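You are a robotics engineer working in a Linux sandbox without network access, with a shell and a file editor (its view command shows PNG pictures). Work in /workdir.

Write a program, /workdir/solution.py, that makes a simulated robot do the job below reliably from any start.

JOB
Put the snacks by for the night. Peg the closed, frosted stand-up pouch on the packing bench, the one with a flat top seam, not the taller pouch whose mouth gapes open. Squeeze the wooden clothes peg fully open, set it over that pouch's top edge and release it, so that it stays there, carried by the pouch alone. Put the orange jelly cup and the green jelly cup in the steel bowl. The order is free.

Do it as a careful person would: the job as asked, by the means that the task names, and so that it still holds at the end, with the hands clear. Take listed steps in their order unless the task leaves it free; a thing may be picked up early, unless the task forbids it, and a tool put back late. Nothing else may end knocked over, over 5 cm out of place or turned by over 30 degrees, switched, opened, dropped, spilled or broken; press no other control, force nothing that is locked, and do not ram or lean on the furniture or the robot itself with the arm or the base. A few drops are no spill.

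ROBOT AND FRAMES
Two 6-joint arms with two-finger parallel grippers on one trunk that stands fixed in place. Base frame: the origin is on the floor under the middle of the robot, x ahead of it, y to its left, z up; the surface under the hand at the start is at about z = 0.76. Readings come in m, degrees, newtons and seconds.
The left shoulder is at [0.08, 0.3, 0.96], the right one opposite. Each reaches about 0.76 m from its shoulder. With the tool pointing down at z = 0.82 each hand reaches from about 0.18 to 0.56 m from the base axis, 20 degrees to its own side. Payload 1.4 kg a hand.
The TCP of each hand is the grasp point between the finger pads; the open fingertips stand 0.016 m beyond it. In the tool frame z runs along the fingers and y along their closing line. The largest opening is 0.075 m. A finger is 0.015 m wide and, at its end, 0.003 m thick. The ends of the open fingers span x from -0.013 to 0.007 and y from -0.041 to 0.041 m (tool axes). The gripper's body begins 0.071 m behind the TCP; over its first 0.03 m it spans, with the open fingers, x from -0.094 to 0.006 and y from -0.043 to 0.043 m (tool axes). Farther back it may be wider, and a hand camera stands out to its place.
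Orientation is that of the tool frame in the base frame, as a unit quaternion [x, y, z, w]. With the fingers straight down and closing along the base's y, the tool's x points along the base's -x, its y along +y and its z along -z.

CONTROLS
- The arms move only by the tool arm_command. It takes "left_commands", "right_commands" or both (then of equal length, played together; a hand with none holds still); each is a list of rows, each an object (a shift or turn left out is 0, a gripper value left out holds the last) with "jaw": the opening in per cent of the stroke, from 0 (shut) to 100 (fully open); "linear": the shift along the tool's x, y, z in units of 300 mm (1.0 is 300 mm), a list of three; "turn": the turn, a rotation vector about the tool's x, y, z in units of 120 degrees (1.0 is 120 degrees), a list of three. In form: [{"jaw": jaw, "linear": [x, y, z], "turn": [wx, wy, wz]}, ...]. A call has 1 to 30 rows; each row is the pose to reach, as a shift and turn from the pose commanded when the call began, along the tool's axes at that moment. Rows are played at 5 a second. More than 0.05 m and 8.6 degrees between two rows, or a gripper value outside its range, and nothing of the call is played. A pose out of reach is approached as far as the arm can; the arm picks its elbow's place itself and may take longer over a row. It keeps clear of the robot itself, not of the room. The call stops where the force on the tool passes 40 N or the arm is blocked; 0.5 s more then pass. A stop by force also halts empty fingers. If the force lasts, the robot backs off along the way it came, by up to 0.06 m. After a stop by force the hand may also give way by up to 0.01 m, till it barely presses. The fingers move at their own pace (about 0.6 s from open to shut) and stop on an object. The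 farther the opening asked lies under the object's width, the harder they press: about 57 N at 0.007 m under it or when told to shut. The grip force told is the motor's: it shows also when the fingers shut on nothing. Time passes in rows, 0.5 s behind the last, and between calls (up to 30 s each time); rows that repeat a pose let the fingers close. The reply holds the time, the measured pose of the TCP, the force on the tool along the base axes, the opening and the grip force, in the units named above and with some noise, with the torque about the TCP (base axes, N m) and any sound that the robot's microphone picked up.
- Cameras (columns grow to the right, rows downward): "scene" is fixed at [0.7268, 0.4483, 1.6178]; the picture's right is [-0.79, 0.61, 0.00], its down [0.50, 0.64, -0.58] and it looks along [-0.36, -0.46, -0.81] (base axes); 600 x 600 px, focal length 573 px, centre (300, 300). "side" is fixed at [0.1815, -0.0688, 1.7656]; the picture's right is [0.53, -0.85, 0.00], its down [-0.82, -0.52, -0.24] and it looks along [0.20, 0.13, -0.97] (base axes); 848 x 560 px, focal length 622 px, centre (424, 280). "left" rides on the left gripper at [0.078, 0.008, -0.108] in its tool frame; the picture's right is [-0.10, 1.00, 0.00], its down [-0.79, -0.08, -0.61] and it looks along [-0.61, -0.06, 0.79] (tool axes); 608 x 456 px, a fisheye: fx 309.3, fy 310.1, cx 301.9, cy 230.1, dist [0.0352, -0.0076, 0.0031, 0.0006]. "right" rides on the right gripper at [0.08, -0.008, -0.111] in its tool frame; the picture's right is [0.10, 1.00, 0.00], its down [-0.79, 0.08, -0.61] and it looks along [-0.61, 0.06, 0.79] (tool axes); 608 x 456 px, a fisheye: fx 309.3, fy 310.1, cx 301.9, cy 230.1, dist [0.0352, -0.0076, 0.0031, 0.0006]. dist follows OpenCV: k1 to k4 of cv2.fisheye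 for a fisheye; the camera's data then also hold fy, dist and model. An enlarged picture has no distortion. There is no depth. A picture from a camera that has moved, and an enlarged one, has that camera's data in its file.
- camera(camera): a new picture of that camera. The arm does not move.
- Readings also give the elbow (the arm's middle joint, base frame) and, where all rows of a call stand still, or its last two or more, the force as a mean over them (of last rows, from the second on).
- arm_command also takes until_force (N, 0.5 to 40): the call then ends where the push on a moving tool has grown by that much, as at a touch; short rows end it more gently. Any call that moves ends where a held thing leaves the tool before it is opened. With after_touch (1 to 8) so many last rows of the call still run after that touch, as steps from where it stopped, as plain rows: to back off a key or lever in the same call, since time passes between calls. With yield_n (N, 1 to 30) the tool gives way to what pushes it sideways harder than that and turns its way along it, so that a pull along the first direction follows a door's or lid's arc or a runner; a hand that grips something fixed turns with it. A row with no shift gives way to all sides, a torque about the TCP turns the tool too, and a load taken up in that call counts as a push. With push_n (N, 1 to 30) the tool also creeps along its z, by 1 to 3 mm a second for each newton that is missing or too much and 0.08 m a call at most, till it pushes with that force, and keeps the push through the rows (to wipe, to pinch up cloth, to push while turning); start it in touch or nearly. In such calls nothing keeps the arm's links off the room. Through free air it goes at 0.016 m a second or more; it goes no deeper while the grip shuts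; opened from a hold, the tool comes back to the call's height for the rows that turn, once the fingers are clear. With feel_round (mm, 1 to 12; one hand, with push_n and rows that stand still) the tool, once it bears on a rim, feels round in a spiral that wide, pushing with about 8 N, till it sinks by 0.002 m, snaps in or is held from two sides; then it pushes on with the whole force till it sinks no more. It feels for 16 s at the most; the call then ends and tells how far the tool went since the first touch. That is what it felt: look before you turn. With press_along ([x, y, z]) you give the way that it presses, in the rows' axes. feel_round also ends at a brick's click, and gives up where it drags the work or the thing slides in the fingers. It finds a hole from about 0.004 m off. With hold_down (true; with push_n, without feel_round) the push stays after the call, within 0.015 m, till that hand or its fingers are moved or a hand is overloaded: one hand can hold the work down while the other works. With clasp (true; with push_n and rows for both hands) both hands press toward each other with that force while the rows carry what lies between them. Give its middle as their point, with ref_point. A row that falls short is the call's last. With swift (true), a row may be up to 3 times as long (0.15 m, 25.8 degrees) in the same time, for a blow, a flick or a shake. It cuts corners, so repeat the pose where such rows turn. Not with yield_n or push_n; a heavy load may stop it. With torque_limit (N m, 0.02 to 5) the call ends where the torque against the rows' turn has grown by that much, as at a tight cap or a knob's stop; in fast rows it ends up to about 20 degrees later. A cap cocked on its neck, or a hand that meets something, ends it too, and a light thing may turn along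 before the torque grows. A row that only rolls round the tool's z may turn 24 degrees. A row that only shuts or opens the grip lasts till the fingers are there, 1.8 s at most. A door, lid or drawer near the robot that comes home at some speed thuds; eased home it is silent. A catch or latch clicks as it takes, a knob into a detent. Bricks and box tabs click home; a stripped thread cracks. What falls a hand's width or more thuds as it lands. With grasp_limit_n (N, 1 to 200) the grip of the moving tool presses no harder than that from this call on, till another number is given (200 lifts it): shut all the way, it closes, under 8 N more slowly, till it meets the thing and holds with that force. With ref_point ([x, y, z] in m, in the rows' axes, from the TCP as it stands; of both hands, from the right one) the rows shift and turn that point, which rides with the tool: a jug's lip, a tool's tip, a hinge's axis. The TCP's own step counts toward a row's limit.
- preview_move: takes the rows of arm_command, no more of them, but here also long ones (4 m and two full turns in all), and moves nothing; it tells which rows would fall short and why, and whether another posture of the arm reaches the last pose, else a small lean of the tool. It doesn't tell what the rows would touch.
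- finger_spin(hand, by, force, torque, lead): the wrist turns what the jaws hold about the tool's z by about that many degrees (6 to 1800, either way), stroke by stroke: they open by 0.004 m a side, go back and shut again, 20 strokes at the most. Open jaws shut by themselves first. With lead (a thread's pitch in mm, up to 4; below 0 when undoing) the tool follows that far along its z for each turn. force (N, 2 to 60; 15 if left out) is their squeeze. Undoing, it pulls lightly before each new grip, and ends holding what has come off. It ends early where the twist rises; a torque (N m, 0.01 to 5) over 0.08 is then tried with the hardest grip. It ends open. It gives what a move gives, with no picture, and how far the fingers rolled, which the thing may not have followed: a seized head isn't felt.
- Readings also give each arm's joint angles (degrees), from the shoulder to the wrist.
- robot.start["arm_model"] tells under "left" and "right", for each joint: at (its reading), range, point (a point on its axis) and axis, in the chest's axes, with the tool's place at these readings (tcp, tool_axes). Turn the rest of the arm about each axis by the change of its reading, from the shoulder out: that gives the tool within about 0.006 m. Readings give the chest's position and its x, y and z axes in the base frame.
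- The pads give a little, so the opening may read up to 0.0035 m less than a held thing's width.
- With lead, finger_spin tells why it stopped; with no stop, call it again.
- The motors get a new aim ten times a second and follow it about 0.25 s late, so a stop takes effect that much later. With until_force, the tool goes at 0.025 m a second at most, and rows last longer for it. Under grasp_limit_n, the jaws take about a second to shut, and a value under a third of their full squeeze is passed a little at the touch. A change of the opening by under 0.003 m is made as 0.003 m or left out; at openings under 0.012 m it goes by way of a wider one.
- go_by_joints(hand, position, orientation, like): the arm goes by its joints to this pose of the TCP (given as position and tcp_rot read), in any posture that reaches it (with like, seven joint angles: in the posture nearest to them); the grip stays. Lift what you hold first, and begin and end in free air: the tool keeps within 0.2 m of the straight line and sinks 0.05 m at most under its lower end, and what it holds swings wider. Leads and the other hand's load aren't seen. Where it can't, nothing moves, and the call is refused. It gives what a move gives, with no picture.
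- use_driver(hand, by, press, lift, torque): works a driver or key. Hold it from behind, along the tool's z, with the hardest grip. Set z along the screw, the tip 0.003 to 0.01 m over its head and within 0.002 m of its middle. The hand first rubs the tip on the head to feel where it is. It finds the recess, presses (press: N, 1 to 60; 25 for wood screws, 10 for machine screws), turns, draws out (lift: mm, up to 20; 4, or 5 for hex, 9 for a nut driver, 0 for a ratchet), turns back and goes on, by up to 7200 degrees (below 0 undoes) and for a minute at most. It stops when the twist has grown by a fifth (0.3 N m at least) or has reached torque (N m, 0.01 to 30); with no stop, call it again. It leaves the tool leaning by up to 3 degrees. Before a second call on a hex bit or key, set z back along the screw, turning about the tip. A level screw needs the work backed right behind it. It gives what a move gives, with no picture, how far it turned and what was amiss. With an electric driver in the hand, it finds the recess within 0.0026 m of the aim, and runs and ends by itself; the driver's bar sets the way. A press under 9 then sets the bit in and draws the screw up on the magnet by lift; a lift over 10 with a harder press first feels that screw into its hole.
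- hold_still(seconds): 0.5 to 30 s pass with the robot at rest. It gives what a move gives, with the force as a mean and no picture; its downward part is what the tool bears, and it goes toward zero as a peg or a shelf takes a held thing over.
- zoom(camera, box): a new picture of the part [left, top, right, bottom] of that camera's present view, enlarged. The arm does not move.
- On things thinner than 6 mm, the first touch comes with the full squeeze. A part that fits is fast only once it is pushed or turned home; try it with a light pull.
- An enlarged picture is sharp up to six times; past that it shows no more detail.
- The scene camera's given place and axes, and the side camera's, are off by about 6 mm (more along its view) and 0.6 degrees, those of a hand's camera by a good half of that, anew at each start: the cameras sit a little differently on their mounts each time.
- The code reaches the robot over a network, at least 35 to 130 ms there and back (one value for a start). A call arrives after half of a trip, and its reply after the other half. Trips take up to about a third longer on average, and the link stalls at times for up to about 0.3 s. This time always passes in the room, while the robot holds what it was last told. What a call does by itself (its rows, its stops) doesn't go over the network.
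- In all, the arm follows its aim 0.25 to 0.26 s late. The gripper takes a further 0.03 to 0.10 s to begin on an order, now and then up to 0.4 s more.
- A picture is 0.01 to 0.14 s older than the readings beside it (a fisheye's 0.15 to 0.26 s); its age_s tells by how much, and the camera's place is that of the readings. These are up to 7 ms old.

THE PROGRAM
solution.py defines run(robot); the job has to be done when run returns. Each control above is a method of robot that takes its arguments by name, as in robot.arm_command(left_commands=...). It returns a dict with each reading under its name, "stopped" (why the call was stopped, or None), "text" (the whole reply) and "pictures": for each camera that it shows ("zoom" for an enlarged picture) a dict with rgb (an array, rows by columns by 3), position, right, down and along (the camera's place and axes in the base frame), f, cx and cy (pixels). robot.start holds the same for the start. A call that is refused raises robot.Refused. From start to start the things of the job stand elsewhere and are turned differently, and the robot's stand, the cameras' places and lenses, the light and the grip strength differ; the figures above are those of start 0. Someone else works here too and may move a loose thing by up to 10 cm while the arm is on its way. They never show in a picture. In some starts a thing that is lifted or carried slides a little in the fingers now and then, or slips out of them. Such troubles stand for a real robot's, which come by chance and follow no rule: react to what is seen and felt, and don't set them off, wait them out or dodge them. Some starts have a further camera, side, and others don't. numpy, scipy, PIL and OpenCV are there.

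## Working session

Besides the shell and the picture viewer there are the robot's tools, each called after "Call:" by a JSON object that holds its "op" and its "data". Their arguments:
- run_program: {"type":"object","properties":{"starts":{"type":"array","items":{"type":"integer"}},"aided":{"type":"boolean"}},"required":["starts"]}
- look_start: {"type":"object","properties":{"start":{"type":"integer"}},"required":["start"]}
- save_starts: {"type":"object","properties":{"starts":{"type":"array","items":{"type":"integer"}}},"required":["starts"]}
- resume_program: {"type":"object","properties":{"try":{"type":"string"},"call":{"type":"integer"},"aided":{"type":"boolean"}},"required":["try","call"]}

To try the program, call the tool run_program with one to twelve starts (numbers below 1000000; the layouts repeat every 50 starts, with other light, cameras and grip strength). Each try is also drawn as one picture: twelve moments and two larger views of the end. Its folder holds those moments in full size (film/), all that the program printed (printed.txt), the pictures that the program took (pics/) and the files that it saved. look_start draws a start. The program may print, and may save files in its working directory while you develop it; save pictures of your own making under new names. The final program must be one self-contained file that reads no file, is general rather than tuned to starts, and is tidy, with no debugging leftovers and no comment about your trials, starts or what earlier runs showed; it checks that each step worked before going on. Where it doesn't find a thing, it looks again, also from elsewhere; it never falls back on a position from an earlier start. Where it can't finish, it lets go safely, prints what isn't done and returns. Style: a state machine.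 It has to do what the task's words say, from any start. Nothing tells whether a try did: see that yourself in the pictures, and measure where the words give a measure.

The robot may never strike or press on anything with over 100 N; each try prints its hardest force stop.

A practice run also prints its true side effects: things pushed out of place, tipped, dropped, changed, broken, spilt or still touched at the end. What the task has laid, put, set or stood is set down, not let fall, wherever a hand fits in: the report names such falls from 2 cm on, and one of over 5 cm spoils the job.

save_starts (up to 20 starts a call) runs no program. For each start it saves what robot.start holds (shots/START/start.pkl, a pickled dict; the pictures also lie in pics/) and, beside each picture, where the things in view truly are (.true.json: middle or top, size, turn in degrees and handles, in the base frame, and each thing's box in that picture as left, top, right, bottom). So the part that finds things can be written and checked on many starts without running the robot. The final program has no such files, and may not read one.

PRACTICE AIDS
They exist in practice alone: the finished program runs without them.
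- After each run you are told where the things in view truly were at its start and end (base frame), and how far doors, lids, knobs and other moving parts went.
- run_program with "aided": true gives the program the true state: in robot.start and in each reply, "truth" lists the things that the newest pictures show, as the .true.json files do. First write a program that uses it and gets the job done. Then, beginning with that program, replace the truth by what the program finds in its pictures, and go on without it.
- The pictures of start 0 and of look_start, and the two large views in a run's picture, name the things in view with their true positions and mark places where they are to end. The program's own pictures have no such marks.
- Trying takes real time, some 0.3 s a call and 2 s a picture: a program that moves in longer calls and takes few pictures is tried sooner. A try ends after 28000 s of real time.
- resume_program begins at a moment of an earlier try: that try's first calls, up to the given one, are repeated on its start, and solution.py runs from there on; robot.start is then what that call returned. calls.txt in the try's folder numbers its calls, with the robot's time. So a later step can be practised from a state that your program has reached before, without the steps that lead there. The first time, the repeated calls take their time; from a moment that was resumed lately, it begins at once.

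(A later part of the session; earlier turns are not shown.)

```bash
cd /workdir && cat src/e_job.py
```

```text
# ------------------------------------------------------------------ the job

TASKS = {  # the peg comes last, so that nothing brushes it off
    'green cup': 'the green jelly cup in the bowl',
    'orange cup': 'the orange jelly cup in the bowl',
    'peg': 'the peg on the closed pouch',
}
MOST_STEPS = 100  # states passed for one task
PRECISION = {'peg': 0.0014, **dict.fromkeys(CUPS, 0.002)}
LIKENESS = {'peg': 0.8, **dict.fromkeys(CUPS, 0.6)}  # the share of an outline that has to fit, from close by
GRIP_FORCE = {'peg': 200, **dict.fromkeys(CUPS, 18)}
GRIP_WIDTH = {'peg': (0.003, 0.0145), **dict.fromkeys(CUPS, (0.012, 0.042))}
MOST_FALL, BOWL_GIVE = 0.032, 0.025  # rather than let a cup fall farther, the hand dips a far bowl's rim that much
TAILS_SHUT = 0.012  # the width over the peg's tails with nothing in its mouth
TAILS_OPEN = (0.0052, 0.0093)  # the same when it is fully open: the less, the nearer to its end it is held
TAILS_TAPER = 0.21
SHUT_FORCE, OPEN_FORCE = 3, 28  # too little to open the peg, and enough to keep it open
EASING = (14, 6)  # the forces by which the squeeze is let off
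CREEP = (0.0007, 0.0003, 0.0008, 0.5, 1.2, 2.5)  # how far the squeezed peg may move between the fingers
DAB_STEP = 0.0015
JAW, ASIDE = 0.0038, 0.006  # from the middle of the open peg's mouth to a jaw, and to where that lands well
SPOTS = np.linspace(-0.005, 0.005, 101)
LOOKOUTS = ((0.4, 0.0), (0.4, 0.25), (0.4, -0.25), (0.58, 0.15), (0.58, -0.15))


def need(found, trouble):
    """The option that a planner has found, if it is fit."""
    merit, option = found
    if not np.isfinite(merit):
        raise Setback(trouble)
    return option


def aside(mouth):
    """Where across the seam the mouth has to be for its higher jaw to land on the top edge."""
    return np.copysign(ASIDE, -mouth[Y, X] + 0.03)


class Job:
    """A state machine: each state is a method that returns the next state."""

    def __init__(self, robot):
        self.robot, self.link = robot, Link(robot)
        self.arms = self.link.arms
        self.plan = Planner(self.arms)
        self.places = self.plan.places
        self.todo, self.given_up = list(TASKS), []
        self.steps = self.setbacks = self.searches = 0  # counted for each task
        self.trouble = None
        self.task = self.todo[0]
        self.arm = None  # the arm at work
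        self.grip = None  # the pose that the thing is to have in its hand
        self.taker = None  # the arm that will set the peg
        self.pinch = None  # the width over the open peg's tails in that hand
        self.pouch = None  # the pouch's pose as that hand's camera sees it
        self.seat = None  # the pose that the peg's mouth is to have, in the seam's frame
        self.edge = None  # the height of the top edge as the arm feels it
        self.overrun = None  # how far below that the last dab was aimed
        self.odds = None  # how likely the peg goes over the seam at each of the spots across it
        self.bite, self.depth = BITE, None  # how far it is to go over the seam, and has gone
        self.wood = None  # its tones in the hand's camera
        self.nudged = np.zeros(3)  # how far the places are shifted from where the fixed cameras show them
        self.sightings = 0  # how often these were compared with a hand's camera
        self.rise = 0.0  # how much too high that camera has last shown a thing

    def run(self):
        state = self.prepare
        while state is not None and self.steps < MOST_STEPS + 4:
            self.steps += 1
            try:
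                state = state() if self.steps < MOST_STEPS else self.give_up()
            except Askew:
                state = self.approach
            except (Setback, self.robot.Refused) as trouble:
                print(f'{state.__name__}: {trouble}')
                self.trouble, state = trouble, self.recover
        undone = [TASKS[name] for name in self.given_up + self.todo]
        print('Not done: ' + '; '.join(undone) if undone else 'All done.')

    def next_task(self):
        self.todo.pop(0)
        self.steps = self.setbacks = self.searches = 0
        self.plan.forget_tries()
        return self.choose

    # ---------------------------------------------------------- states

    def prepare(self):
        """Corrects the cameras, notes the sealer and takes the arms out of the view."""
        views = {name: View(picture, self.link.gains[name]) for name, picture in self.robot.start['pictures'].items()}
        sealer = find_sealer(views.values())
        if sealer is not None:
            self.places['sealer'] = sealer
        for arm in self.arms.values():
            self.calibrate(arm)
            arm.follow([HOME])
        bowls = [self.locate('bowl', name, views[name]) for name in self.link.fixed]
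        if len(bowls) == 2 and all(bowl is not None for bowl in bowls):
            self.link.offsets[self.link.fixed[1]][:2] = (at(bowls[0]) - at(bowls[1]))[:2]
        self.plan.map_bench(views[self.link.fixed[0]])
        return self.choose

    def choose(self):
        """Looks over the bench and picks what to do next."""
        if not self.todo:
            return None
        self.task = self.todo[0]
        self.survey()
        for name in ('pouch', 'bowl', self.task):
            if name not in self.places and name not in self.loads() and not self.search(name):
                print(f'The {name} is not to be found.')
                self.searches += 1
                return self.choose if self.searches < 3 else self.give_up
        if self.plan.in_bowl(self.task):
            return self.next_task()
        return self.deliver if self.loads() else self.inspect

    def inspect(self):
        """Looks at the thing from a safe distance; at the peg from its side, to tell tails from mouth."""
        name, place = self.task, self.places[self.task]
        across = footprint(name, place)[0][:3, Y]

        def cost(toward_camera):
            slant = 8 * abs(abs(toward_camera @ across) - 0.72) if name == 'peg' else 1 - toward_camera[:, Z]
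            return slant + sum(2 * (toward_camera @ sight > 0.95) for sight in self.plan.old_sights)

        if name == 'peg':
            self.choose_taker()
        options, favourite = [], self.taker if name == 'peg' else self.choose_grasp()[0]
        for arm in self.arms.values():
            merit, tool = self.plan.vantage(arm, at(place), cost, skip=(name,))
            options.append((merit + 2 * (arm is favourite) - self.glare(arm), (arm, tool)))
        self.arm, tool = need(max(options, key=first), f'no place to look at the {name} from')
        self.travel(self.arm, tool)
        self.survey()
        view = self.link.look(self.arm.name)
        sight = at(view.frame) - at(self.places[name])
        self.plan.old_sights.append(sight / norm(sight))
        place = self.locate(name, self.arm.name, view, at(self.places[name]), 0.12)
        if place is None:
            del self.places[name]
            raise Setback(f'the {name} is not where it was')
        self.anchor(name, place)
        if self.nudged.any():
            self.trim_cameras()
        if name == 'peg':
            self.note(name, orient_peg(self.link.look(self.arm.name, at(place), 0.06), place)[0])
        return self.take

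    def take(self):
        """Brings the open fingers near the thing under the eye of the hand's camera."""
        name = self.task
        arm, tool = self.choose_grasp()
        if tool is None:
            raise Setback(f'no hand can get at the {name}')
        self.arm, self.grip = arm, inverse(tool) @ self.places[name]
        self.plan.old_grasps.append(tool)
        self.go_home(self.plan.other(arm))
        arm.grip(OPENING[name])
        self.travel(arm, tool @ shift(z=-0.05))
        seen, meant = self.track(arm, name, 0.06, any_way=name == 'peg'), tool @ self.grip
        if apart(seen, meant) > 0.03 or norm(untwist(inverse(meant) @ seen)[3:]) > 45:
            return self.take
        arm.place(self.grasp_on(seen) @ shift(z=-0.05), 0.01)
        arm.place(self.grasp_on(self.track(arm, name, 0.036)) @ shift(z=-0.02), 0.003)
        return self.close_in

    def close_in(self):
        """Corrects until the fingers stand beside the thing, as low as the bench lets them."""
        arm, name, above = self.arm, self.task, 1.0
        for step in range(8):
            seen = self.track(arm, name, 0.02)
            goal = self.grasp_on(seen)
            if norm(at(inverse(arm.tool) @ goal) * [1, 0.5, 1]) < PRECISION[name] * (1.1 + step / 5):
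                grip = inverse(arm.tool) @ seen
                grip[Y, 3] = 0
                arm.held = Held(name, between_pads(grip) if name == 'peg' else grip)
                del self.places[name]
                return self.lift
            above, before = (at(arm.tool) - at(goal))[Z], above
            if min(above, before) > 0.0015 and above > before - 0.001:
                if above > 0.006:
                    break
                self.grip = inverse(shift(z=above) @ goal) @ goal @ self.grip
                goal = shift(z=2 * above) @ goal
            arm.line(goal, 0.3)
        raise Setback(f'the fingers do not get to the {name}')

    def lift(self):
        """Grips the thing and lifts it. A peg pinched by its tails is tried once, then carried shut."""
        arm = self.arm
        arm.grip(0, GRIP_FORCE[self.task])
        self.feel_load(arm)
        if arm.held.by_tails:
            self.squeeze_open(arm)
            self.pinch = arm.width
            arm.grip(0, SHUT_FORCE)
        arm.line(shift(z=0.03) @ arm.tool @ shift(z=-0.015))
        self.feel_load(arm)
        self.plan.forget_tries()
        return self.deliver

    def deliver(self):
        """Decides where the thing in the hand goes."""
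        arm = self.arm
        if self.task == 'peg':
            return self.approach if arm.held.by_tails else self.relay
        if arm is self.bowl_arm() or self.plan.into_bowl(arm, arm.held.grip)[0] > -2.5:
            return self.put_in_bowl
        return self.relay

    def relay(self):
        """Sets the thing down where the other hand gets at it."""
        self.set_down(self.arm)
        self.go_home(self.arm)
        return self.choose

    def put_in_bowl(self):
        """Lowers the cup into the bowl and lets go; the next look tells whether it is there."""
        arm = self.arm
        way = need(self.plan.into_bowl(arm, arm.held.grip), 'the bowl is out of reach')
        self.travel(arm, way[-1])
        self.feel_load(arm)
        bowl, quality = fit_bowl(self.link.look(arm.name), self.places['bowl'], (0.012, 0.012, 0.008, 3, 3, 1))
        if quality < 0.4 or apart(bowl, self.places['bowl']) > 0.03:
            raise Setback('the bowl is not where it was')
        self.anchor('bowl', bowl)
        at(self.places['bowl'])[Z] = (BENCH + BOWL_HEIGHT + at(bowl)[Z]) / 2  # the readings miss some of the arm's sag
        way = need(self.plan.into_bowl(arm, arm.held.grip), 'the bowl is out of reach')
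        self.travel(arm, way[-1])
        for tool in way[-2:0:-1]:
            arm.place(tool, 0.004)
            self.feel_load(arm)
        fall = at(way[0] @ arm.held.grip)[Z] - at(self.places['bowl'])[Z] + BOWL_DEPTH
        arm.line(shift(z=-np.clip(fall - MOST_FALL, 0, BOWL_GIVE)) @ way[0], 0.3)
        self.release(arm)
        for tool in way[1:]:
            arm.line(tool)
        self.go_home(arm)
        return self.choose

    def approach(self):
        """Carries the peg, mouth down, to a place above the pouch."""
        arm = self.arm
        self.nudge(-self.nudged)
        self.places.pop('perch', None)
        self.pouch = self.places['pouch']
        merit, self.seat = self.plan.onto_pouch(arm, arm.held.grip)
        if not np.isfinite(merit):
            raise BadGrip('the top of the pouch is out of reach')
        tool = self.pouch @ SEAM @ lookout(self.seat) @ inverse(arm.held.grip @ MOUTH)
        self.travel(arm, shift(z=0.01) @ tool @ shift(z=-0.05))
        return self.hover

    def hover(self):
        """Squeezes the peg fully open and brings one of its jaws just above the pouch's top edge."""
        arm, afar = self.arm, lookout(self.seat)
        self.squeeze_open(arm)
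        for seat, height, reach in ((afar, 0.018, 0.03), (afar, 0.012, 0.005), (self.seat, 0.01, 0.005)):
            self.see_load(arm)
            mouth = self.see_mouth(arm, reach)
            goal = shift(0, aside(seat), height) @ seat
            arm.place(self.pouch @ SEAM @ goal @ inverse(self.pouch @ SEAM @ mouth) @ arm.tool, pace=0.3)
        return self.feel_edge

    def feel_edge(self):
        """Dabs lower and lower until that jaw lands on the top edge at the same height again and again."""
        mouth, aim = self.see_mouth(self.arm), aside(self.seat)
        across, above = at(mouth)[1:]
        aside_by, drop, heights = aim - across, above - 0.004, []
        while above > -0.009 and len(heights) < 20:
            across, above, height = self.dab(aside_by, drop)
            heights = sorted([*heights, height])
            landings = np.sum(heights < heights[0] + 0.0015)
            aside_by, drop = (aim - across) / 2, DAB_STEP * (landings < 5)
            for level in (heights[:4], heights[1:5]):
                if len(level) == 4 and np.ptp(level) < 0.0008 and level[0] < heights[0] + 0.0012 and above < 0.006:
                    self.edge = np.median(level) + JAW * abs(mouth[Y, X])
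                    self.overrun = DAB_STEP * (min(np.sum(heights < level[0] + 0.0012), 5) - 0.5)
                    self.odds = np.exp(-(SPOTS / 0.0025) ** 2)
                    return self.straddle
        raise BadGrip("the pouch's top edge is not to be felt")

    def straddle(self):
        """Dabs until the mouth rests just deep enough over the seam; each dab tells more of where that is."""
        mouth, aim = self.see_mouth(self.arm), SPOTS[self.odds.argmax()]
        aside_by, drop, misses, hits = aim - at(mouth)[Y], self.bite - self.overrun, 0, 0
        for count in range(40):
            across, _, height = self.dab(aside_by, drop)
            depth, near = self.edge - height, np.exp(-((SPOTS - across) / 0.0012) ** 2)
            if depth > 0.0007 + JAW * abs(mouth[Y, X]):
                self.odds, misses, hits = self.odds * (1 + 9 * near), 0, hits + 1
                aim, aside_by, drop = across, 0.0, max(0.8 / hits, 0.3) * (self.bite - depth)
            elif depth < -0.001:
                aside_by, drop, misses = (aim - across) / 2, 0.3 * (self.bite - depth) * (misses < 4), misses + 1
            else:
                self.odds, start = self.odds * (1 - 0.7 * near), (aim + across) / 2
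                aim = SPOTS[self.odds.argmax()]
                aside_by, drop, misses = aim - start, 0.0007 * (misses < 4), misses + 1
            if abs(depth - self.bite) < 0.0006 + 0.00001 * count:
                self.depth = self.overrun = depth
                return self.ease
        raise BadGrip('the peg does not go over the seam')
< truncated lines 304-352 >
        self.given_up.append(self.task)
        return self.next_task()

    # ---------------------------------------------------------- choosing

    def bowl_arm(self):
        return min(self.arms.values(), key=lambda arm: apart(arm.frames(HOME)[0], self.places['bowl']))

    def glare(self, arm):
        """The cost of relying on a hand's camera whose pictures are overexposed."""
        return 12 * max(0.82 - self.link.gains[arm.name][1], 0)

    def choose_taker(self):
        """Picks the arm that will set the peg."""
        options = [(self.plan.onto_pouch(arm, TAIL_GRIP)[0] + (arm is self.taker) - self.glare(arm), arm)
                   for arm in self.arms.values()]
        self.taker = need(max(options, key=first), 'the top of the pouch is out of reach')

    def direct_grasp(self, place):
        """The arm that can take the thing straight on to its goal, with its grasp's merit and pose."""
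        if self.task in CUPS:
            return self.bowl_arm(), *self.plan.grasp(self.bowl_arm(), self.task, place)
        found = self.plan.grasp(self.taker, 'peg', place, by_tails=True) if on_its_side(place) else (-np.inf, None)
        return self.taker, *found

    def relay_pose(self, arm, grip):
        """The merit and the tool's pose of setting the thing down for the hand that takes it on."""
        return self.plan.onto_bench(arm, self.task, grip, lambda place: self.direct_grasp(place)[1])

    def grasp_on(self, seen):
        """The tool's pose for the chosen grip on the thing where the hand's camera sees it."""
        arm, name = self.arm, self.task
        tool = pose(at(seen @ inverse(self.grip)), (self.places[name] @ inverse(self.grip))[:3, :3])
        if self.plan.clearance(arm, arm.solve(tool)[0], arm.width, (name, 'bench')) < -0.012:
            raise Setback(f'there is no room to take the {name}')
        return tool

    def choose_grasp(self):
        """The arm and the tool's pose for taking the thing, by way of a relay if that is much easier."""
        name, place = self.task, self.places[self.task]
        arm, merit, tool = self.direct_grasp(place)
        options = [(merit + 2 + self.steps / 10, (arm, tool))]
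        for arm, facing in itertools.product(self.arms.values(), (0, 180) if name == 'peg' else [0]):
            merit, tool = self.plan.grasp(arm, name, place, facing=facing)
            if name == 'peg' and merit - 2 > options[0][0]:
                merit += max(self.relay_pose(arm, between_pads(inverse(tool) @ place))[0], -30)
            elif name == 'peg':
                continue
            options.append((merit, (arm, tool)))
        return max(options, key=first)[1]

    # ---------------------------------------------------------- finding things

    def calibrate(self, arm):
        """Corrects the place of the hand's camera by where it shows the fingertips."""
        for _ in range(4):
            view = self.link.look(arm.name, at(arm.tool @ shift(0.006, 0, 0.016)), 0.058)
            tips = find_fingertips(view, arm.tool, arm.width)
            if tips is not None:
                true, rays = tips[0], tips[1] - at(view.frame)
                rays /= norm(rays, axis=1, keepdims=True)
                across = np.eye(3) - rays[:, :, None] * rays[:, None, :]
                camera = np.linalg.solve(across.sum(0), np.einsum('kij,kj->i', across, true))
                if norm(across[0] @ (true[0] - camera)) < 0.0008 and norm(camera - at(view.frame)) < 0.016:
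                    self.link.offsets[arm.name] += (camera - at(view.frame)) @ arm.tool[:3, :3]
                    return
            arm.line(shift(-0.01, 0, 0.035) @ arm.tool)

    def locate(self, name, camera, view, around=(0.5, 0.0), half=0.42):
        """A thing's pose as one camera sees it, or None."""
        tilt, height = (3, 0.012) if camera in self.arms else (0.6, 0.002)
        doubt = (0.01, 0.01, height, tilt, tilt, 5)
        if name in CUPS:
            inside = cup_in_bowl(view, name, self.places['bowl']) if 'bowl' in self.places else None
            if inside is not None:
                return inside
            fits = (fit_any_cup(self.link.look(camera, at(guess), 0.05), name, guess, doubt)
                    for guess in rough_cups(view, name, around, half)[:3])
        elif name == 'peg':
            fits = (fit_lying_peg(self.link.look(camera, at(guess), 0.06), guess, doubt)
                    for guess in rough_pegs(view, around, half))
        elif name == 'bowl':
            fits = (fit_bowl(view, guess, doubt) for guess in rough_bowls(view, around, half))
        else:
            guesses = sorted(rough_pouches(view, around, half), key=lambda guess: norm(at(guess)[:2] - around[:2]))
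            closes = ((self.link.look(camera, at(guess), 0.1), guess) for guess in guesses[:3])
            fits = (fit_pouch(close, match_pouch(close, guess, 0.045, range(0, 360, 3)), doubt)
                    for close, guess in closes)
        return next((place for place, quality in fits if quality > 0.6 and not self.plan.on_sealer(view, place)), None)

    def note(self, name, place):
        self.places[name] = settle(name, place)

    def survey(self):
        """Looks anew, with the fixed cameras, for all that stands on the bench; what is hidden keeps its place."""
        self.nudge(-self.nudged)
        wanted = [name for name in ('bowl', 'pouch', *TASKS) if name not in self.loads()]
        for camera in self.link.fixed:
            if wanted:
                view = self.link.look(camera)
                self.plan.map_bench(view)
            for name in list(wanted):
                area = (at(self.places[name]), 0.18) if name in self.places else ()
                place = self.locate(name, camera, view, *area)
                if place is not None:
                    self.note(name, place)
                    wanted.remove(name)

    def search(self, name):
        """Looks for a thing with a hand's camera from several places, and with the fixed cameras again."""
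        points = [np.r_[spot, BENCH] for spot in LOOKOUTS]
        if name in CUPS:
            points.insert(0, at(self.places['bowl']) - BOWL_DEPTH * UP)
        for point in points:
            options = [(*self.plan.vantage(arm, point, lambda up: 3 - 3 * up[:, Z], (0.36, 0.42), ('bowl',)), arm)
                       for arm in self.arms.values() if arm.held is None]
            merit, tool, arm = max(options, key=first)
            if np.isfinite(merit):
                self.travel(arm, tool)
                self.survey()
                place = self.locate(name, arm.name, self.link.look(arm.name), point, 0.2)
                if place is not None:
                    self.note(name, place)
                self.go_home(arm)
            if name in self.places:
                return True
        return False

    def anchor(self, name, place):
        """Takes a hand camera's word for where a thing is; a small difference applies to all known places."""
        move = (at(place) - at(self.places[name])) * [1, 1, 0]
        if norm(move) < (0.03 if self.sightings else 0.06):
            self.nudge(move)
        self.note(name, place)
        self.rise = at(place)[Z] - at(self.places[name])[Z]

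    def nudge(self, move):
        self.nudged = self.nudged + move
        for name in self.places:
            self.places[name] = pose(move) @ self.places[name]

    def trim_cameras(self):
        """Corrects the fixed cameras by the mean of the differences that the hands' cameras have shown."""
        self.sightings += 1
        share = self.nudged / self.sightings
        self.nudged = self.nudged - share
        self.plan.map_frame = pose(share) @ self.plan.map_frame
        for camera in self.link.fixed:
            self.link.offsets[camera] += share

    def track(self, arm, name, reach, any_way=False):
        """The pose of a cup or the peg, seen from close by. With any_way, the peg may lie another way round."""
        known = self.places[name]
        foot, rest = footprint(name, known)
        view = self.link.look(arm.name, at(known), 0.04 + reach)
        doubt = (0.008, 0.008, 0.008, 3, 3, 4)
        if name == 'peg':
            roughs = rough_pegs(view, at(foot), 0.04 + reach)
        else:
            roughs = rough_cups(view, name, at(foot), 0.03 + reach)
        guesses = [known, shift(z=self.rise) @ known]
        guesses += [pose([*at(rough)[:2], BENCH], foot[:3, :3]) @ rest for rough in roughs[:1]]
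        fits = (fit_cup(view, name, guess, doubt) if name in CUPS else fit_lying_peg(view, guess, doubt)
                for guess in guesses)
        place, quality = max(fits, key=second)
        if any_way and quality < LIKENESS[name]:
            turned = orient_peg(view, place)
            place, quality = turned if turned[1] > LIKENESS[name] else (place, quality)
        level = footprint(name, place)[1][Z, :3] @ place[Z, :3] > 0.97
        if quality < max(LIKENESS[name] - 0.04 * self.setbacks, 0.5) or not level or apart(place, known) > reach:
            raise Setback(f'the {name} is not where it was')
        self.anchor(name, place)
        return place

    def see_load(self, arm):
        """Measures anew how the open peg sits between the fingers, where it may have slid or swung."""
        self.feel_load(arm)
        grip = between_pads(arm.held.grip @ shift((self.pinch - arm.width) / TAILS_TAPER))
        view = self.link.look(arm.name, at(arm.tool @ grip), 0.055)
        peg, quality = fit_open_peg(view, arm.tool @ grip, (0.003, 0.002, 0.001, 1, 1.2, 4))
        if quality < 0.5:
            raise BadGrip('the peg does not sit well between the fingers')
        arm.held, self.pinch, self.wood = Held('peg', inverse(arm.tool) @ peg), arm.width, jaw_tones(view, peg)
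        if norm(untwist(inverse(grip) @ arm.held.grip)[3:]) > 14:
            raise Setback('the peg has swung between the fingers')

    def see_mouth(self, arm, reach=0.0):
        """The pose of the held peg's mouth in the seam's frame; with a reach, the pouch is sought anew."""
        peg = arm.tool @ arm.held.grip
        view = self.link.look(arm.name, (at(peg) + at(self.pouch)) / 2, 0.065 + reach)
        crept, quality = fit_open_peg(view, peg, CREEP)
        if quality > 0.6:
            slide, swing = untwist(inverse(peg @ PINCH) @ crept @ PINCH)[[0, 5]]
            arm.held, peg = Held('peg', arm.held.grip @ PINCH @ shift(slide) @ turn(Z, swing) @ inverse(PINCH)), crept
        pouch, quality = self.pouch, 0.0
        if not reach:
            pouch, quality = fit_pouch(view, match_pouch(view, pouch, 0.008, [0]), (0.005, 0.005, 0.003, 0.2, 0.5, 1))
        if quality < 0.3:
            pouch, quality = seek_pouch(view, self.pouch, reach + 0.01)
            if quality < 0.4:
                raise Setback('the pouch is not where it was')
        self.pouch = pouch
        self.anchor('pouch', pouch)
        return inverse(pouch @ SEAM) @ peg @ MOUTH

    # ---------------------------------------------------------- moving and holding

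    def travel(self, arm, goal):
        """Takes the arm by a clear route to a pose or to joint angles."""
        joints = goal if goal.ndim == 1 else arm.solve(goal)[0]
        stopped = arm.follow(self.plan.route(arm, joints), 1.0 if arm.held is None else 0.7)
        if stopped:
            raise Setback(f'the {arm.name} arm stopped: {stopped}')

    def go_home(self, arm):
        if norm(arm.joints - HOME) > 4:
            self.travel(arm, HOME)

    def back_off(self, arm, *moves):
        """Makes the first of these moves (back along the fingers, up) that is within reach."""
        for back, up in moves:
            goal = shift(z=up) @ arm.tool @ shift(z=-back)
            if arm.solve(goal)[1] > 1:
                arm.line(goal, 0.3)
                return

    def free_arms(self, keep):
        """Takes both arms out of the way, the empty one first."""
        for arm in sorted(self.arms.values(), key=lambda arm: arm.held is not None):
            if arm.held is not None and not self.bears(arm):
                arm.held = None
            if arm.held is None and arm.width < 0.02:
                arm.grip(0.044)
            if self.plan.clearance(arm, arm.joints, arm.width) < 0.015:
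                passing = arm.held is None and self.loads()
                self.back_off(arm, *([(0.06, 0)] if passing else []), (0.01, 0.04), (0, 0.03), (0.04, 0))
            if arm.held is not None and arm.held.by_tails:
                arm.grip(0, SHUT_FORCE)
            if arm.held is not None and not keep:
                self.set_down(arm)
            self.go_home(arm)

    def dab(self, aside_by, drop):
        """One stroke of the peg, that much farther across the seam and lower than the last.

        Returns where its mouth is then seen, across and above the seam, and its height by the readings.
        """
        arm = self.arm
        stopped = arm.stroke(arm.held.grip @ MOUTH, (self.pouch @ SEAM)[:3, Y] * [1, 1, 0], aside_by, drop)
        if stopped:
            raise Setback(f'the {arm.name} arm stopped: {stopped}')
        mouth = self.see_mouth(arm)
        if abs(arm.width - self.pinch) > 0.00055 or (abs(mouth - self.seat)[[Y, X], [Y, X]] > (0.09, 0.22)).any():
            self.back_off(arm, (0, 0.03))
            raise Askew
        return *at(mouth)[1:], at(self.pouch @ SEAM @ mouth)[Z]

    def loads(self):
        return [arm.held.name for arm in self.arms.values() if arm.held is not None]

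    def bears(self, arm):
        least, most = GRIP_WIDTH[arm.held.name]
        return least < arm.width < most

    def feel_load(self, arm):
        if not self.bears(arm):
            raise Setback(f'the {arm.held.name} is not in the {arm.name} hand')

    def squeeze_open(self, arm):
        """Squeezes the peg's tails with all force, then just enough to keep it fully open."""
        arm.grip(0, OPEN_FORCE)
        width = arm.grip(0)
        arm.grip(0, OPEN_FORCE)
        self.feel_load(arm)
        if not TAILS_OPEN[0] < width < TAILS_OPEN[1]:
            raise BadGrip('the peg is not held so that it opens well')

    def release(self, arm):
        arm.grip(RELEASE[arm.held.name])
        arm.held = None

    def set_down(self, arm):
        """Lowers the load until the bench bears it, and lets go."""
        name = arm.held.name
        tool = need(self.relay_pose(arm, arm.held.grip), f'no place to set the {name} down')
        self.go_home(self.plan.other(arm))
        self.travel(arm, shift(z=0.05) @ tool)
        arm.place(shift(z=0.015) @ tool)
        arm.line(tool, 0.2)
        for _ in range(4):
            before = at(arm.tool)[Z]
            arm.line(shift(z=-0.006) @ arm.tool, 0.2)
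            if before - at(arm.tool)[Z] < 0.0025:
                break
        self.note(name, arm.tool @ arm.held.grip)
        self.release(arm)
        self.back_off(arm, (0.03, -0.012))
        self.back_off(arm, (0.01, 0.03), (0, 0.04))


def run(robot):
    Job(robot).run()
```

```bash
cd /workdir && sed -n 300,356p src/e_job.py; cat src/d_plan.py
```

```text
            if abs(depth - self.bite) < 0.0006 + 0.00001 * count:
                self.depth = self.overrun = depth
                return self.ease
        raise BadGrip('the peg does not go over the seam')

    def ease(self):
        """Lets off the squeeze until the peg's spring bears on the seam; if the arm sags meanwhile, sets it anew."""
        arm = self.arm
        empty, mouth = (2 * TAILS_SHUT + arm.width) / 3, arm.held.grip @ MOUTH
        edge = at(arm.tool @ mouth)[Z] + self.depth
        for force in EASING:
            arm.grip(0, force)
            if not BITES[0] < edge - at(arm.tool @ mouth)[Z] < BITES[1]:
                self.bite = (self.bite + BITES[0] + 0.0006) / 2
                self.squeeze_open(arm)
                self.see_load(arm)
                return self.straddle
            if arm.width > empty:
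                self.squeeze_open(arm)
                raise BadGrip("the seam is not between the peg's jaws")
            if arm.squeeze > force + 10:
                raise BadGrip('the grip does not ease')
        return self.let_go

    def let_go(self):
        """Opens the fingers and draws them back from the peg."""
        arm = self.arm
        self.places['perch'] = arm.tool @ arm.held.grip
        self.release(arm)
        arm.grip(0.045)
        self.back_off(arm, (0.03, 0), (0.02, 0.03))
        return self.check_peg

    def check_peg(self):
        """Waits a little and looks whether the pouch carries the peg."""
        arm, peg = self.arm, self.places['perch']
        self.robot.hold_still(seconds=4)
        cover = peg_cover(self.link.look(arm.name, at(peg), 0.07), peg, self.wood)
        self.back_off(arm, (0.02, 0.04), (0, 0.04), (0.03, 0))
        self.go_home(arm)
        if cover < 0.85:
            raise Setback('the peg has not stayed on the pouch')
        return self.next_task()

    def recover(self):
        """Frees the arms after a setback; mostly keeps a well held thing for another go."""
        self.setbacks += 1
        self.free_arms(keep=self.setbacks % 4 and not isinstance(self.trouble, BadGrip))
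        return self.choose

    def give_up(self):
        """Sets down what is held and leaves the task undone."""
        self.free_arms(keep=False)
        self.given_up.append(self.task)
        return self.next_task()

    # ---------------------------------------------------------- choosing
# ------------------------------------------------------------------ planning

BOXES = {  # boxes that cover each thing: frame and half size
    'peg': [(shift(), PEG_HALF)],
    'perch': [(shift(), PEG_HALF + 0.005)],  # where the peg may still sit on the pouch
    'pouch': [(SEAM @ shift(z=-0.08), (0.076, 0.013, 0.08)), (SEAM @ shift(z=-0.098), (0.074, 0.034, 0.062))],
    'sealer': [(shift(), SEALER_HALF + 0.015), (SEALER_LEVER, (0.18, 0.04, 0.035))],
    **dict.fromkeys(CUPS, [(shift(z=0.011), (0.018, 0.018, 0.012))]),
}
SHELF = shift(0.02, 0, 0.8), (0.11, 0.4, 0.16)  # carries the arms
OPENING = {'peg': 0.028, **dict.fromkeys(CUPS, 0.052)}
RELEASE = {'peg': 0.021, **dict.fromkeys(CUPS, 0.044)}
SLANT = 60  # between the fingers and the peg that they have pinched on the bench
TIPPED = 56  # the peg, rolled that far onto an edge, falls on its side
TAIL_GRIP = shift(0.0155, 0, 0.025) @ turn(Y, SLANT - 90) @ turn(X, -90)  # its pose in that hand
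BITE = 0.0028  # how far the peg's mouth goes over the seam, whose very edge is its stiffest part
BITES = (0.0015, 0.0042)  # the least and the most


def between_pads(grip):
    """The nearest pose in the tool frame in which two of the peg's faces lie flat on the pads."""
    across = abs(grip[Y, :3]).argmax()
    grip = grip @ turn(X, 180 * (grip[Y, across] < 0))
    turned = Rotation.from_rotvec(np.cross(grip[:3, across], [0, 1, 0])).as_matrix()
    return pose(at(grip) * [1, 0, 1], turned @ grip[:3, :3])


def on_its_side(peg):
    """Whether the peg lies so that a hand can pinch its tails from above."""
    return abs(peg[Z, Y]) > 0.7


def lookout(seat):
    """The same pose of the peg's mouth near the seam's end, from where the hand's camera sees all of the rolls."""
    along = at(seat)[..., X]
    return shift(np.copysign(0.045, along) - along) @ seat


def box_distance(frame, half, points):
    beyond = abs(carry(inverse(frame), points)) - half
    return norm(np.maximum(beyond, 0), axis=-1) + np.minimum(beyond.max(-1), 0)


def ball_distance(points, middles, radii):
    squares = (points ** 2).sum(-1)[..., None] - 2 * points @ middles.T + (middles ** 2).sum(-1)
    return (np.sqrt(np.maximum(squares, 0)) - radii).min(-1)


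def distance_to(name, frame, points):
    """The distance from points to a thing that has a given pose."""
    if name != 'bowl':
        return np.min([box_distance(frame @ part, half, points) for part, half in BOXES[name]], 0)
    local = points - at(frame)
    out, up = norm(local[..., :2], axis=-1), local[..., Z]
    wall = abs(np.minimum(BOWL_SPHERE - np.hypot(out, up + 0.003), up + BOWL_DEPTH))
    return np.minimum(np.hypot(out - 0.097, up) - 0.003, np.where(up < 0, wall, 1))


class Held:
    """A thing in a hand, with its pose in the tool frame."""

    def __init__(self, name, grip):
        self.name, self.grip = name, grip
        self.by_tails = (name == 'peg' and abs(grip[Y, Z]) > 0.7 and at(inverse(grip) @ PADS)[X] < -0.008
                         and grip[:3, X] @ TAIL_GRIP[:3, X] > 0.8)
        if name == 'peg':
            middles, radius = grid(np.linspace(-0.03, 0.03, 5), [0], [0]).T, 0.006
        else:
            middles, radius = np.r_[circle(0.015, 0.003, 8), [[0, 0, 0.017]]], 0.005
        self.balls = np.c_[carry(grip, middles), np.full(len(middles), radius)]


class Planner:
    """Knows where the things stand, and picks poses and routes that keep clear of them.

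    A merit is zero at best, and -inf where nothing is fit.
    """

    def __init__(self, arms):
        self.arms = arms
        self.places = {}
        self.old_sights, self.old_grasps = [], []  # what was tried on the thing since it was last lifted
        self.random = np.random.default_rng(0)
        self.map_frame, self.bare = shift(0.5, 0, BENCH), np.zeros((201, 201), np.uint8)

    def other(self, arm):
        return next(other for other in self.arms.values() if other is not arm)

    def forget_tries(self):
        self.old_sights, self.old_grasps = [], []

    def map_bench(self, view):
        self.bare |= view.flatten(view.colour('bench'), self.map_frame, 0.5, 0.005) > 0.5

    def bare_around(self, points):
        """How far the bench is bare around points on it."""
        reach = cv2.distanceTransform(cv2.morphologyEx(self.bare, cv2.MORPH_CLOSE, disc(3)), cv2.DIST_L2, 5)
        cells = (points - at(self.map_frame))[..., 1::-1] / 0.005 + 100
        return 0.005 * map_coordinates(reach, np.moveaxis(cells, -1, 0), order=1)

    def on_sealer(self, view, place):
        """Whether what a camera shows at a place is in fact a part of the sealer."""
        sight = np.linspace(at(place), at(view.frame), 100)
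        return 'sealer' in self.places and box_distance(self.places['sealer'], SEALER_HALF, sight).min() < 0

    def in_bowl(self, name):
        known = name in CUPS and name in self.places and 'bowl' in self.places
        return known and apart(self.places[name], self.places['bowl']) < 0.066

    def room(self, points, skip=()):
        """The distance from points to the nearest thing."""
        gaps = [distance_to(name, frame, points) for name, frame in self.places.items() if name not in skip]
        return np.min([np.ones(points.shape[:-1]), *gaps], 0)

    def gaps(self, arm, joints, width, skip=()):
        """The gap from each of the arm's balls to anything.

        Skipping the bench spares only fingers and load; skipping the other arm counts on its going home.
        """
        middles, radii = arm.balls(joints, width, None if 'load' in skip else arm.held)
        gaps = np.minimum(self.room(middles, skip),
                          middles[..., Z] - BENCH + 0.025 * ('bench' in skip) * (radii < 0.018))
        gaps[..., :-9] = np.minimum(gaps[..., :-9], box_distance(*SHELF, middles[..., :-9, :]))
        other = self.other(arm)
        others = other.balls(HOME if 'arm' in skip else other.joints, other.width, other.held)
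        return np.minimum(gaps, ball_distance(middles, *others) - 0.015) - radii

    def clearance(self, *conditions):
        return self.gaps(*conditions).min(-1)

    def rate(self, arm, ways, width, skip=(), need=0.006, want=0.03):
        """The merits of ways (candidate, step, pose), by the arm's slack and clearance."""
        joints, slack = arm.solve(ways)
        gaps = self.gaps(arm, joints, width, skip).min(1, initial=1)
        slack, gap, limbs = slack.min(1), gaps.min(1, initial=1), gaps[:, -9:].min(1, initial=1)
        merit = 400 * np.minimum(gap, 0) + sum(weight * np.minimum(share - 1, 0) for weight, share
                                               in ((2, gap / want), (3, limbs / 0.04), (1.5, slack / 18)))
        return np.where((gap > need) & (slack > 3), merit, -np.inf)

    def best(self, arm, ways, cost, options, *conditions):
        """The best merit among ways that have a cost, and the option that belongs to it."""
        fit = np.flatnonzero(arm.solve(ways)[1].min(1, initial=99) > 3)
        fit, found = fit[np.argsort(cost[fit])], (-np.inf, None)
        for some in np.array_split(fit, len(fit) // 100 + 1):
            if not len(some) or -cost[some[0]] < found[0]:
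                break
            merit = self.rate(arm, ways[some], *conditions) - cost[some]
            if merit.max() > found[0]:
                found = merit.max(), options[some[merit.argmax()]]
        return found

    def route(self, arm, goal):
        """The shortest of a few chains of joint positions to the goal that soon gains a good clearance."""
        start = arm.joints
        ends = np.array([start, goal])[:, None]
        end_gaps, end_balls = self.gaps(arm, ends, arm.width), arm.balls(ends, arm.width, arm.held)[0]
        lifts = np.array([(0, -a, -b, 0, 0, 0) for a, b in ((0, 0), (8, 0), (8, 8), (20, 0), (15, 15), (32, 10))])
        chains = [[start, start + a, *middle, goal + b, goal] for middle in ([], [HOME]) for a in lifts for b in lifts]
        chains.sort(key=lambda chain: norm(np.diff(chain, axis=0) * [1, 1, 1, 0.5, 0.5, 0.3], axis=1).sum())
        swerves = self.random.uniform(-1, 1, (200, 2, 6)) * [15, 12, 12, 20, 15, 15] + [0, -12, -5, 0, 0, 0]
        detours = [[start, start + a, *middle, goal + b, goal] for a, b in swerves for middle in ([], [HOME])]
        most, best = -np.inf, None
        for chain in chains + detours:
            path = through(chain, 15)
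            gaps = self.gaps(arm, path, arm.width)
            gone = norm(arm.balls(path, arm.width, arm.held)[0] - end_balls, axis=-1)
            spare = (gaps - np.minimum((end_gaps + 0.25 * gone).min(0), 0.04)).min() + 0.004
            clear = (gaps > np.minimum(end_gaps.min(0) - 0.004, 0.012)).all()
            if clear and spare > most and arm.solve(arm.frames(path)[-1])[1].min() > 0:
                most, best = spare, chain[1:]
            if most > 0 or best is not None and chain is chains[-1]:
                break
        if best is None:
            raise Setback(f'no clear way for the {arm.name} arm')
        return best

    def vantage(self, arm, point, cost, distances=(0.26, 0.32), skip=()):
        """A pose well clear of everything from which the hand's camera sees a point."""
        yaw, tilt, roll, aim, away = grid(range(-135, 136, 15), range(0, 61, 10), range(-90, 91, 30),
                                          (8, 20), distances)
        sights = pose(point) @ turn(Z, yaw) @ FINGERS_DOWN @ turn(Y, -tilt) @ turn(Z, roll)
        tools = sights @ shift(z=-away) @ turn(Y, aim) @ pose(-CAMERA)
        rays = carry(sights, grid([0], [0], -np.linspace(0.02, 0.25, 12)).T)
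        blocked = np.interp(self.room(rays, skip).min(1), (0.005, 0.02, 0.03), (9, 3, 0))
        cost = cost(-sights[:, :3, Z]) + blocked + norm(arm.solve(tools)[0] - arm.joints, axis=1) / 200
        return self.best(arm, tools[:, None], cost, tools, arm.width, (), 0.035, 0.07)

    def grasp(self, arm, name, place, by_tails=False, facing=0):
        """The tool's pose on a cup, on the upper half of the peg or, if that lies on its side, on its tails."""
        foot, rest = footprint(name, place)
        if by_tails:
            yaw, tilt, roll = grid([180], (SLANT - 90, SLANT - 85), (-7, 0, 7))
            foot, height, cost = foot @ PINCH, 0.003, (tilt + 90 - SLANT) / 3 + abs(roll) / 5
        elif name == 'peg':
            usual, height = (0.02, 0.0025) if on_its_side(place) else (0.008, 0.007)
            skew, tilt, roll, along = grid((0, -20, 20), np.r_[-20:30:5, 30:61:10], (0, -7, 7, -14, 14, -28, 28),
                                           (usual, 0.027, -0.014, -0.027))
            cost = (tilt / 15 - 0.6) ** 2 + abs(roll) / 10 + abs(skew) / 6 + 3 * (along != usual) + (along < 0)
            foot, yaw = foot @ shift(along), facing + skew
        else:
            lying = abs(rest[Z, Z]) < 0.9
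            yaw, tilt, roll = grid(range(0, 360, 180 if lying else 10), range(-20, 41, 10), [0])
            cost, height = abs(tilt - 20) / 60, 0.005
        axes = turn(Z, yaw) @ FINGERS_DOWN @ turn(X, roll) @ turn(Y, -tilt)
        corners = [(x, y, z) for x, z in ((0.006, 0), (-0.005, 0), (-0.024, -0.02)) for y in (-0.008, 0.008)]
        tips = shift(z=height - carry(axes, corners)[..., Z].min(1)) @ axes @ shift(z=-0.016)
        pads = at(tips @ PADS) * [1, 1, 0]
        tools = foot @ pose(-pads) @ tips
        ways = tools[:, None] @ shift(z=-np.array([0, 0.025, 0.05]))
        stretch = np.maximum(apart(foot, arm.frames(HOME)[0]) - 0.47, 0)
        cost = cost + abs(arm.solve(tools)[0][:, 5]) / 300 + stretch / 0.07
        for old in self.old_grasps:
            cost += np.exp(-(norm(at((tools - old) @ shift(z=-0.1)), axis=1) / 0.02) ** 2)
        return self.best(arm, ways, cost, tools, OPENING[name], (name, 'bench', 'arm', 'load'), -0.008)

    def into_bowl(self, arm, grip):
        """The tool's pose for letting go of a cup low inside the bowl, and the way out from there.

        Searches with the hand above the rim and, for a far bowl, with the hand slanting in under it.
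        """
        skip, founds = ('bench', 'load', 'arm', *CUPS), []
        for middle, half in np.array([[(-0.02, 0, 0, 38, 0, 0), (0.025, 0.04, 25, 27, 60, 1)],
                                      [(0.015, 0, 0, 58, 0, 0), (0.015, 0.04, 8, 7, 45, 0.7)]]):
            found = -np.inf, None
            for spread, count in ((1, 6000), (0.3, 3000), (0.3, 3000), (0.1, 1500)):
                draws = middle + spread * half * self.random.uniform(-1, 1, (count, 6))
                ways, cost = self.bowl_ways(arm, grip, *draws.T)
                merit, k = self.best(arm, ways, cost, range(count), RELEASE[arm.held.name], skip, -0.02, 0.015)
                if merit > found[0]:
                    found, middle = (merit, ways[k]), draws[k]
            founds.append(found)
        return max(founds, key=first)

    def bowl_ways(self, arm, grip, out, aside, yaw, tilt, roll, spare):
        """Ways out of the bowl for a cup held just above its wall, and their costs."""
        bowl = self.places['bowl']
        outward = at(bowl) - at(arm.frames(HOME)[0])
        facing = pose(at(bowl)) @ turn(Z, np.degrees(np.arctan2(outward[Y], outward[X])))
        cups = turn(Z, yaw) @ FINGERS_DOWN @ turn(Y, -tilt) @ turn(Z, roll) @ grip
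        cups = shift(out, aside) @ pose(-carry(cups, [(0, 0, 0.008)])[:, 0]) @ cups
        points = carry(cups, np.concatenate([piece[::3] for piece in CUP]))
        wall = -0.003 - np.sqrt(np.maximum(BOWL_SPHERE ** 2 - (points[..., :2] ** 2).sum(-1), 0))
        fall = 0.07 * spare ** 4
        height = (np.maximum(wall, -BOWL_DEPTH) - points[..., Z]).max(1) + 0.005 + fall
        cups = facing @ shift(z=height) @ cups
        ups, backs = np.array([(0, 0.02, 0.05, 0.09), (0, 0, 0.01, 0.025)])
        ways = shift(z=ups) @ (cups @ inverse(grip))[:, None] @ shift(z=-backs)
        others = [self.places[name] for name in CUPS if self.in_bowl(name)]
        if others:
            crowding = np.maximum(0.046 - apart(cups, others[0]), 0) / 0.007
        else:
            crowding = np.maximum(0.5 - abs(aside) / 0.04, 0)
        fingers = carry(ways[:, 0], finger_balls(RELEASE[arm.held.name])[:, :3]) - at(bowl)
        astride = ((fingers[..., Z] < 0) & (norm(fingers, axis=-1) > BOWL_SPHERE)).any(1)
        cost = (height + BOWL_DEPTH) / 0.012 + fall / 0.04 + (1 - cups[:, Z, Z]) + crowding
        return ways, cost + 100 * (astride | (np.hypot(out, aside) > 0.06))

    def onto_bench(self, arm, name, grip, usefulness):
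        """The tool's pose for setting a thing on bare bench, where it is of the most use.

        A peg that is held by its sides is set on an edge, so that it tips over.
        """
        x, y, yaw, tilt = self.random.uniform((0.28, -0.3, -180, -25), (0.52, 0.3, 180, 40), (30000, 4)).T
        if name == 'peg' and abs(grip[Y, Y]) > 0.7:
            loads = turn(Z, yaw) @ turn(X, np.sign(tilt) * TIPPED) @ turn(X, 180 * (grip[Z, Z] > 0))
        else:
            loads = turn(Z, yaw) @ FINGERS_DOWN @ turn(Y, -tilt) @ pose(-at(grip)) @ grip
        shape = np.concatenate(peg_slats() if name == 'peg' else [piece[::3] for piece in CUP])
        height = -carry(loads, shape)[..., Z].min(1)
        loads = shift(x, y, BENCH + height) @ loads
        free = np.minimum(self.bare_around(at(loads)), self.room(at(loads), (name,)) - 0.01)
        cost = np.hypot(x - 0.38, y) / 0.3 + height / 0.004 - np.minimum(free, 0.08) / 0.03
        some = np.flatnonzero(free > 0.04)
        some = some[arm.solve(loads[some] @ inverse(grip))[1] > 3]
        some = some[np.argsort(cost[some])[:1500]]
        ways = shift(z=np.array([0, 0.05])) @ (loads[some] @ inverse(grip))[:, None]
        merit = self.rate(arm, ways, RELEASE[name], (name, 'bench', 'arm'), 0.002) - cost[some]
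        rated = [(merit[k] + max(usefulness(loads[some[k]]), -20), ways[k, 0]) for k in np.argsort(-merit)[:600:6]]
        return max(rated, key=first, default=(-np.inf, None))

    def onto_pouch(self, arm, grip):
        """The pose of the peg's mouth in the seam's frame: as near the middle as leaves enough rolls in view."""
        flip, along, skew, tip, lean = grid((0, 180), np.linspace(0.015, 0.045, 5), (-3, 0, 3),
                                            range(-12, 13, 3), range(-8, 9, 4))
        seats = turn(Z, flip) @ shift(-along) @ turn(Z, 90 + skew) @ turn(Y, 90 + tip) @ turn(Z, lean)
        tools, afar = self.places['pouch'] @ SEAM @ np.array([seats, lookout(seats)]) @ inverse(grip @ MOUTH)
        ways = np.stack([shift(z=-BITE) @ tools, shift(z=0.02) @ tools, shift(z=0.01) @ afar @ shift(z=-0.05)], 1)
        ends = carry(inverse(shift(z=0.005) @ tools) @ self.places['pouch'], ROLL_ENDS) - CAMERA
        unseen = np.mean(ends[..., X] > 0.05 * ends[..., Z], -1)
        cost = (along / 0.025 + 8 * np.maximum(unseen - 0.35, 0) + abs(lean) / 6
                + abs(skew) / 4 + abs(tip) / 10 + (tip / 10) ** 2)
        return self.best(arm, ways, cost, seats, 0.045, ('peg', 'arm', 'load'), 0.002, 0.02)
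```

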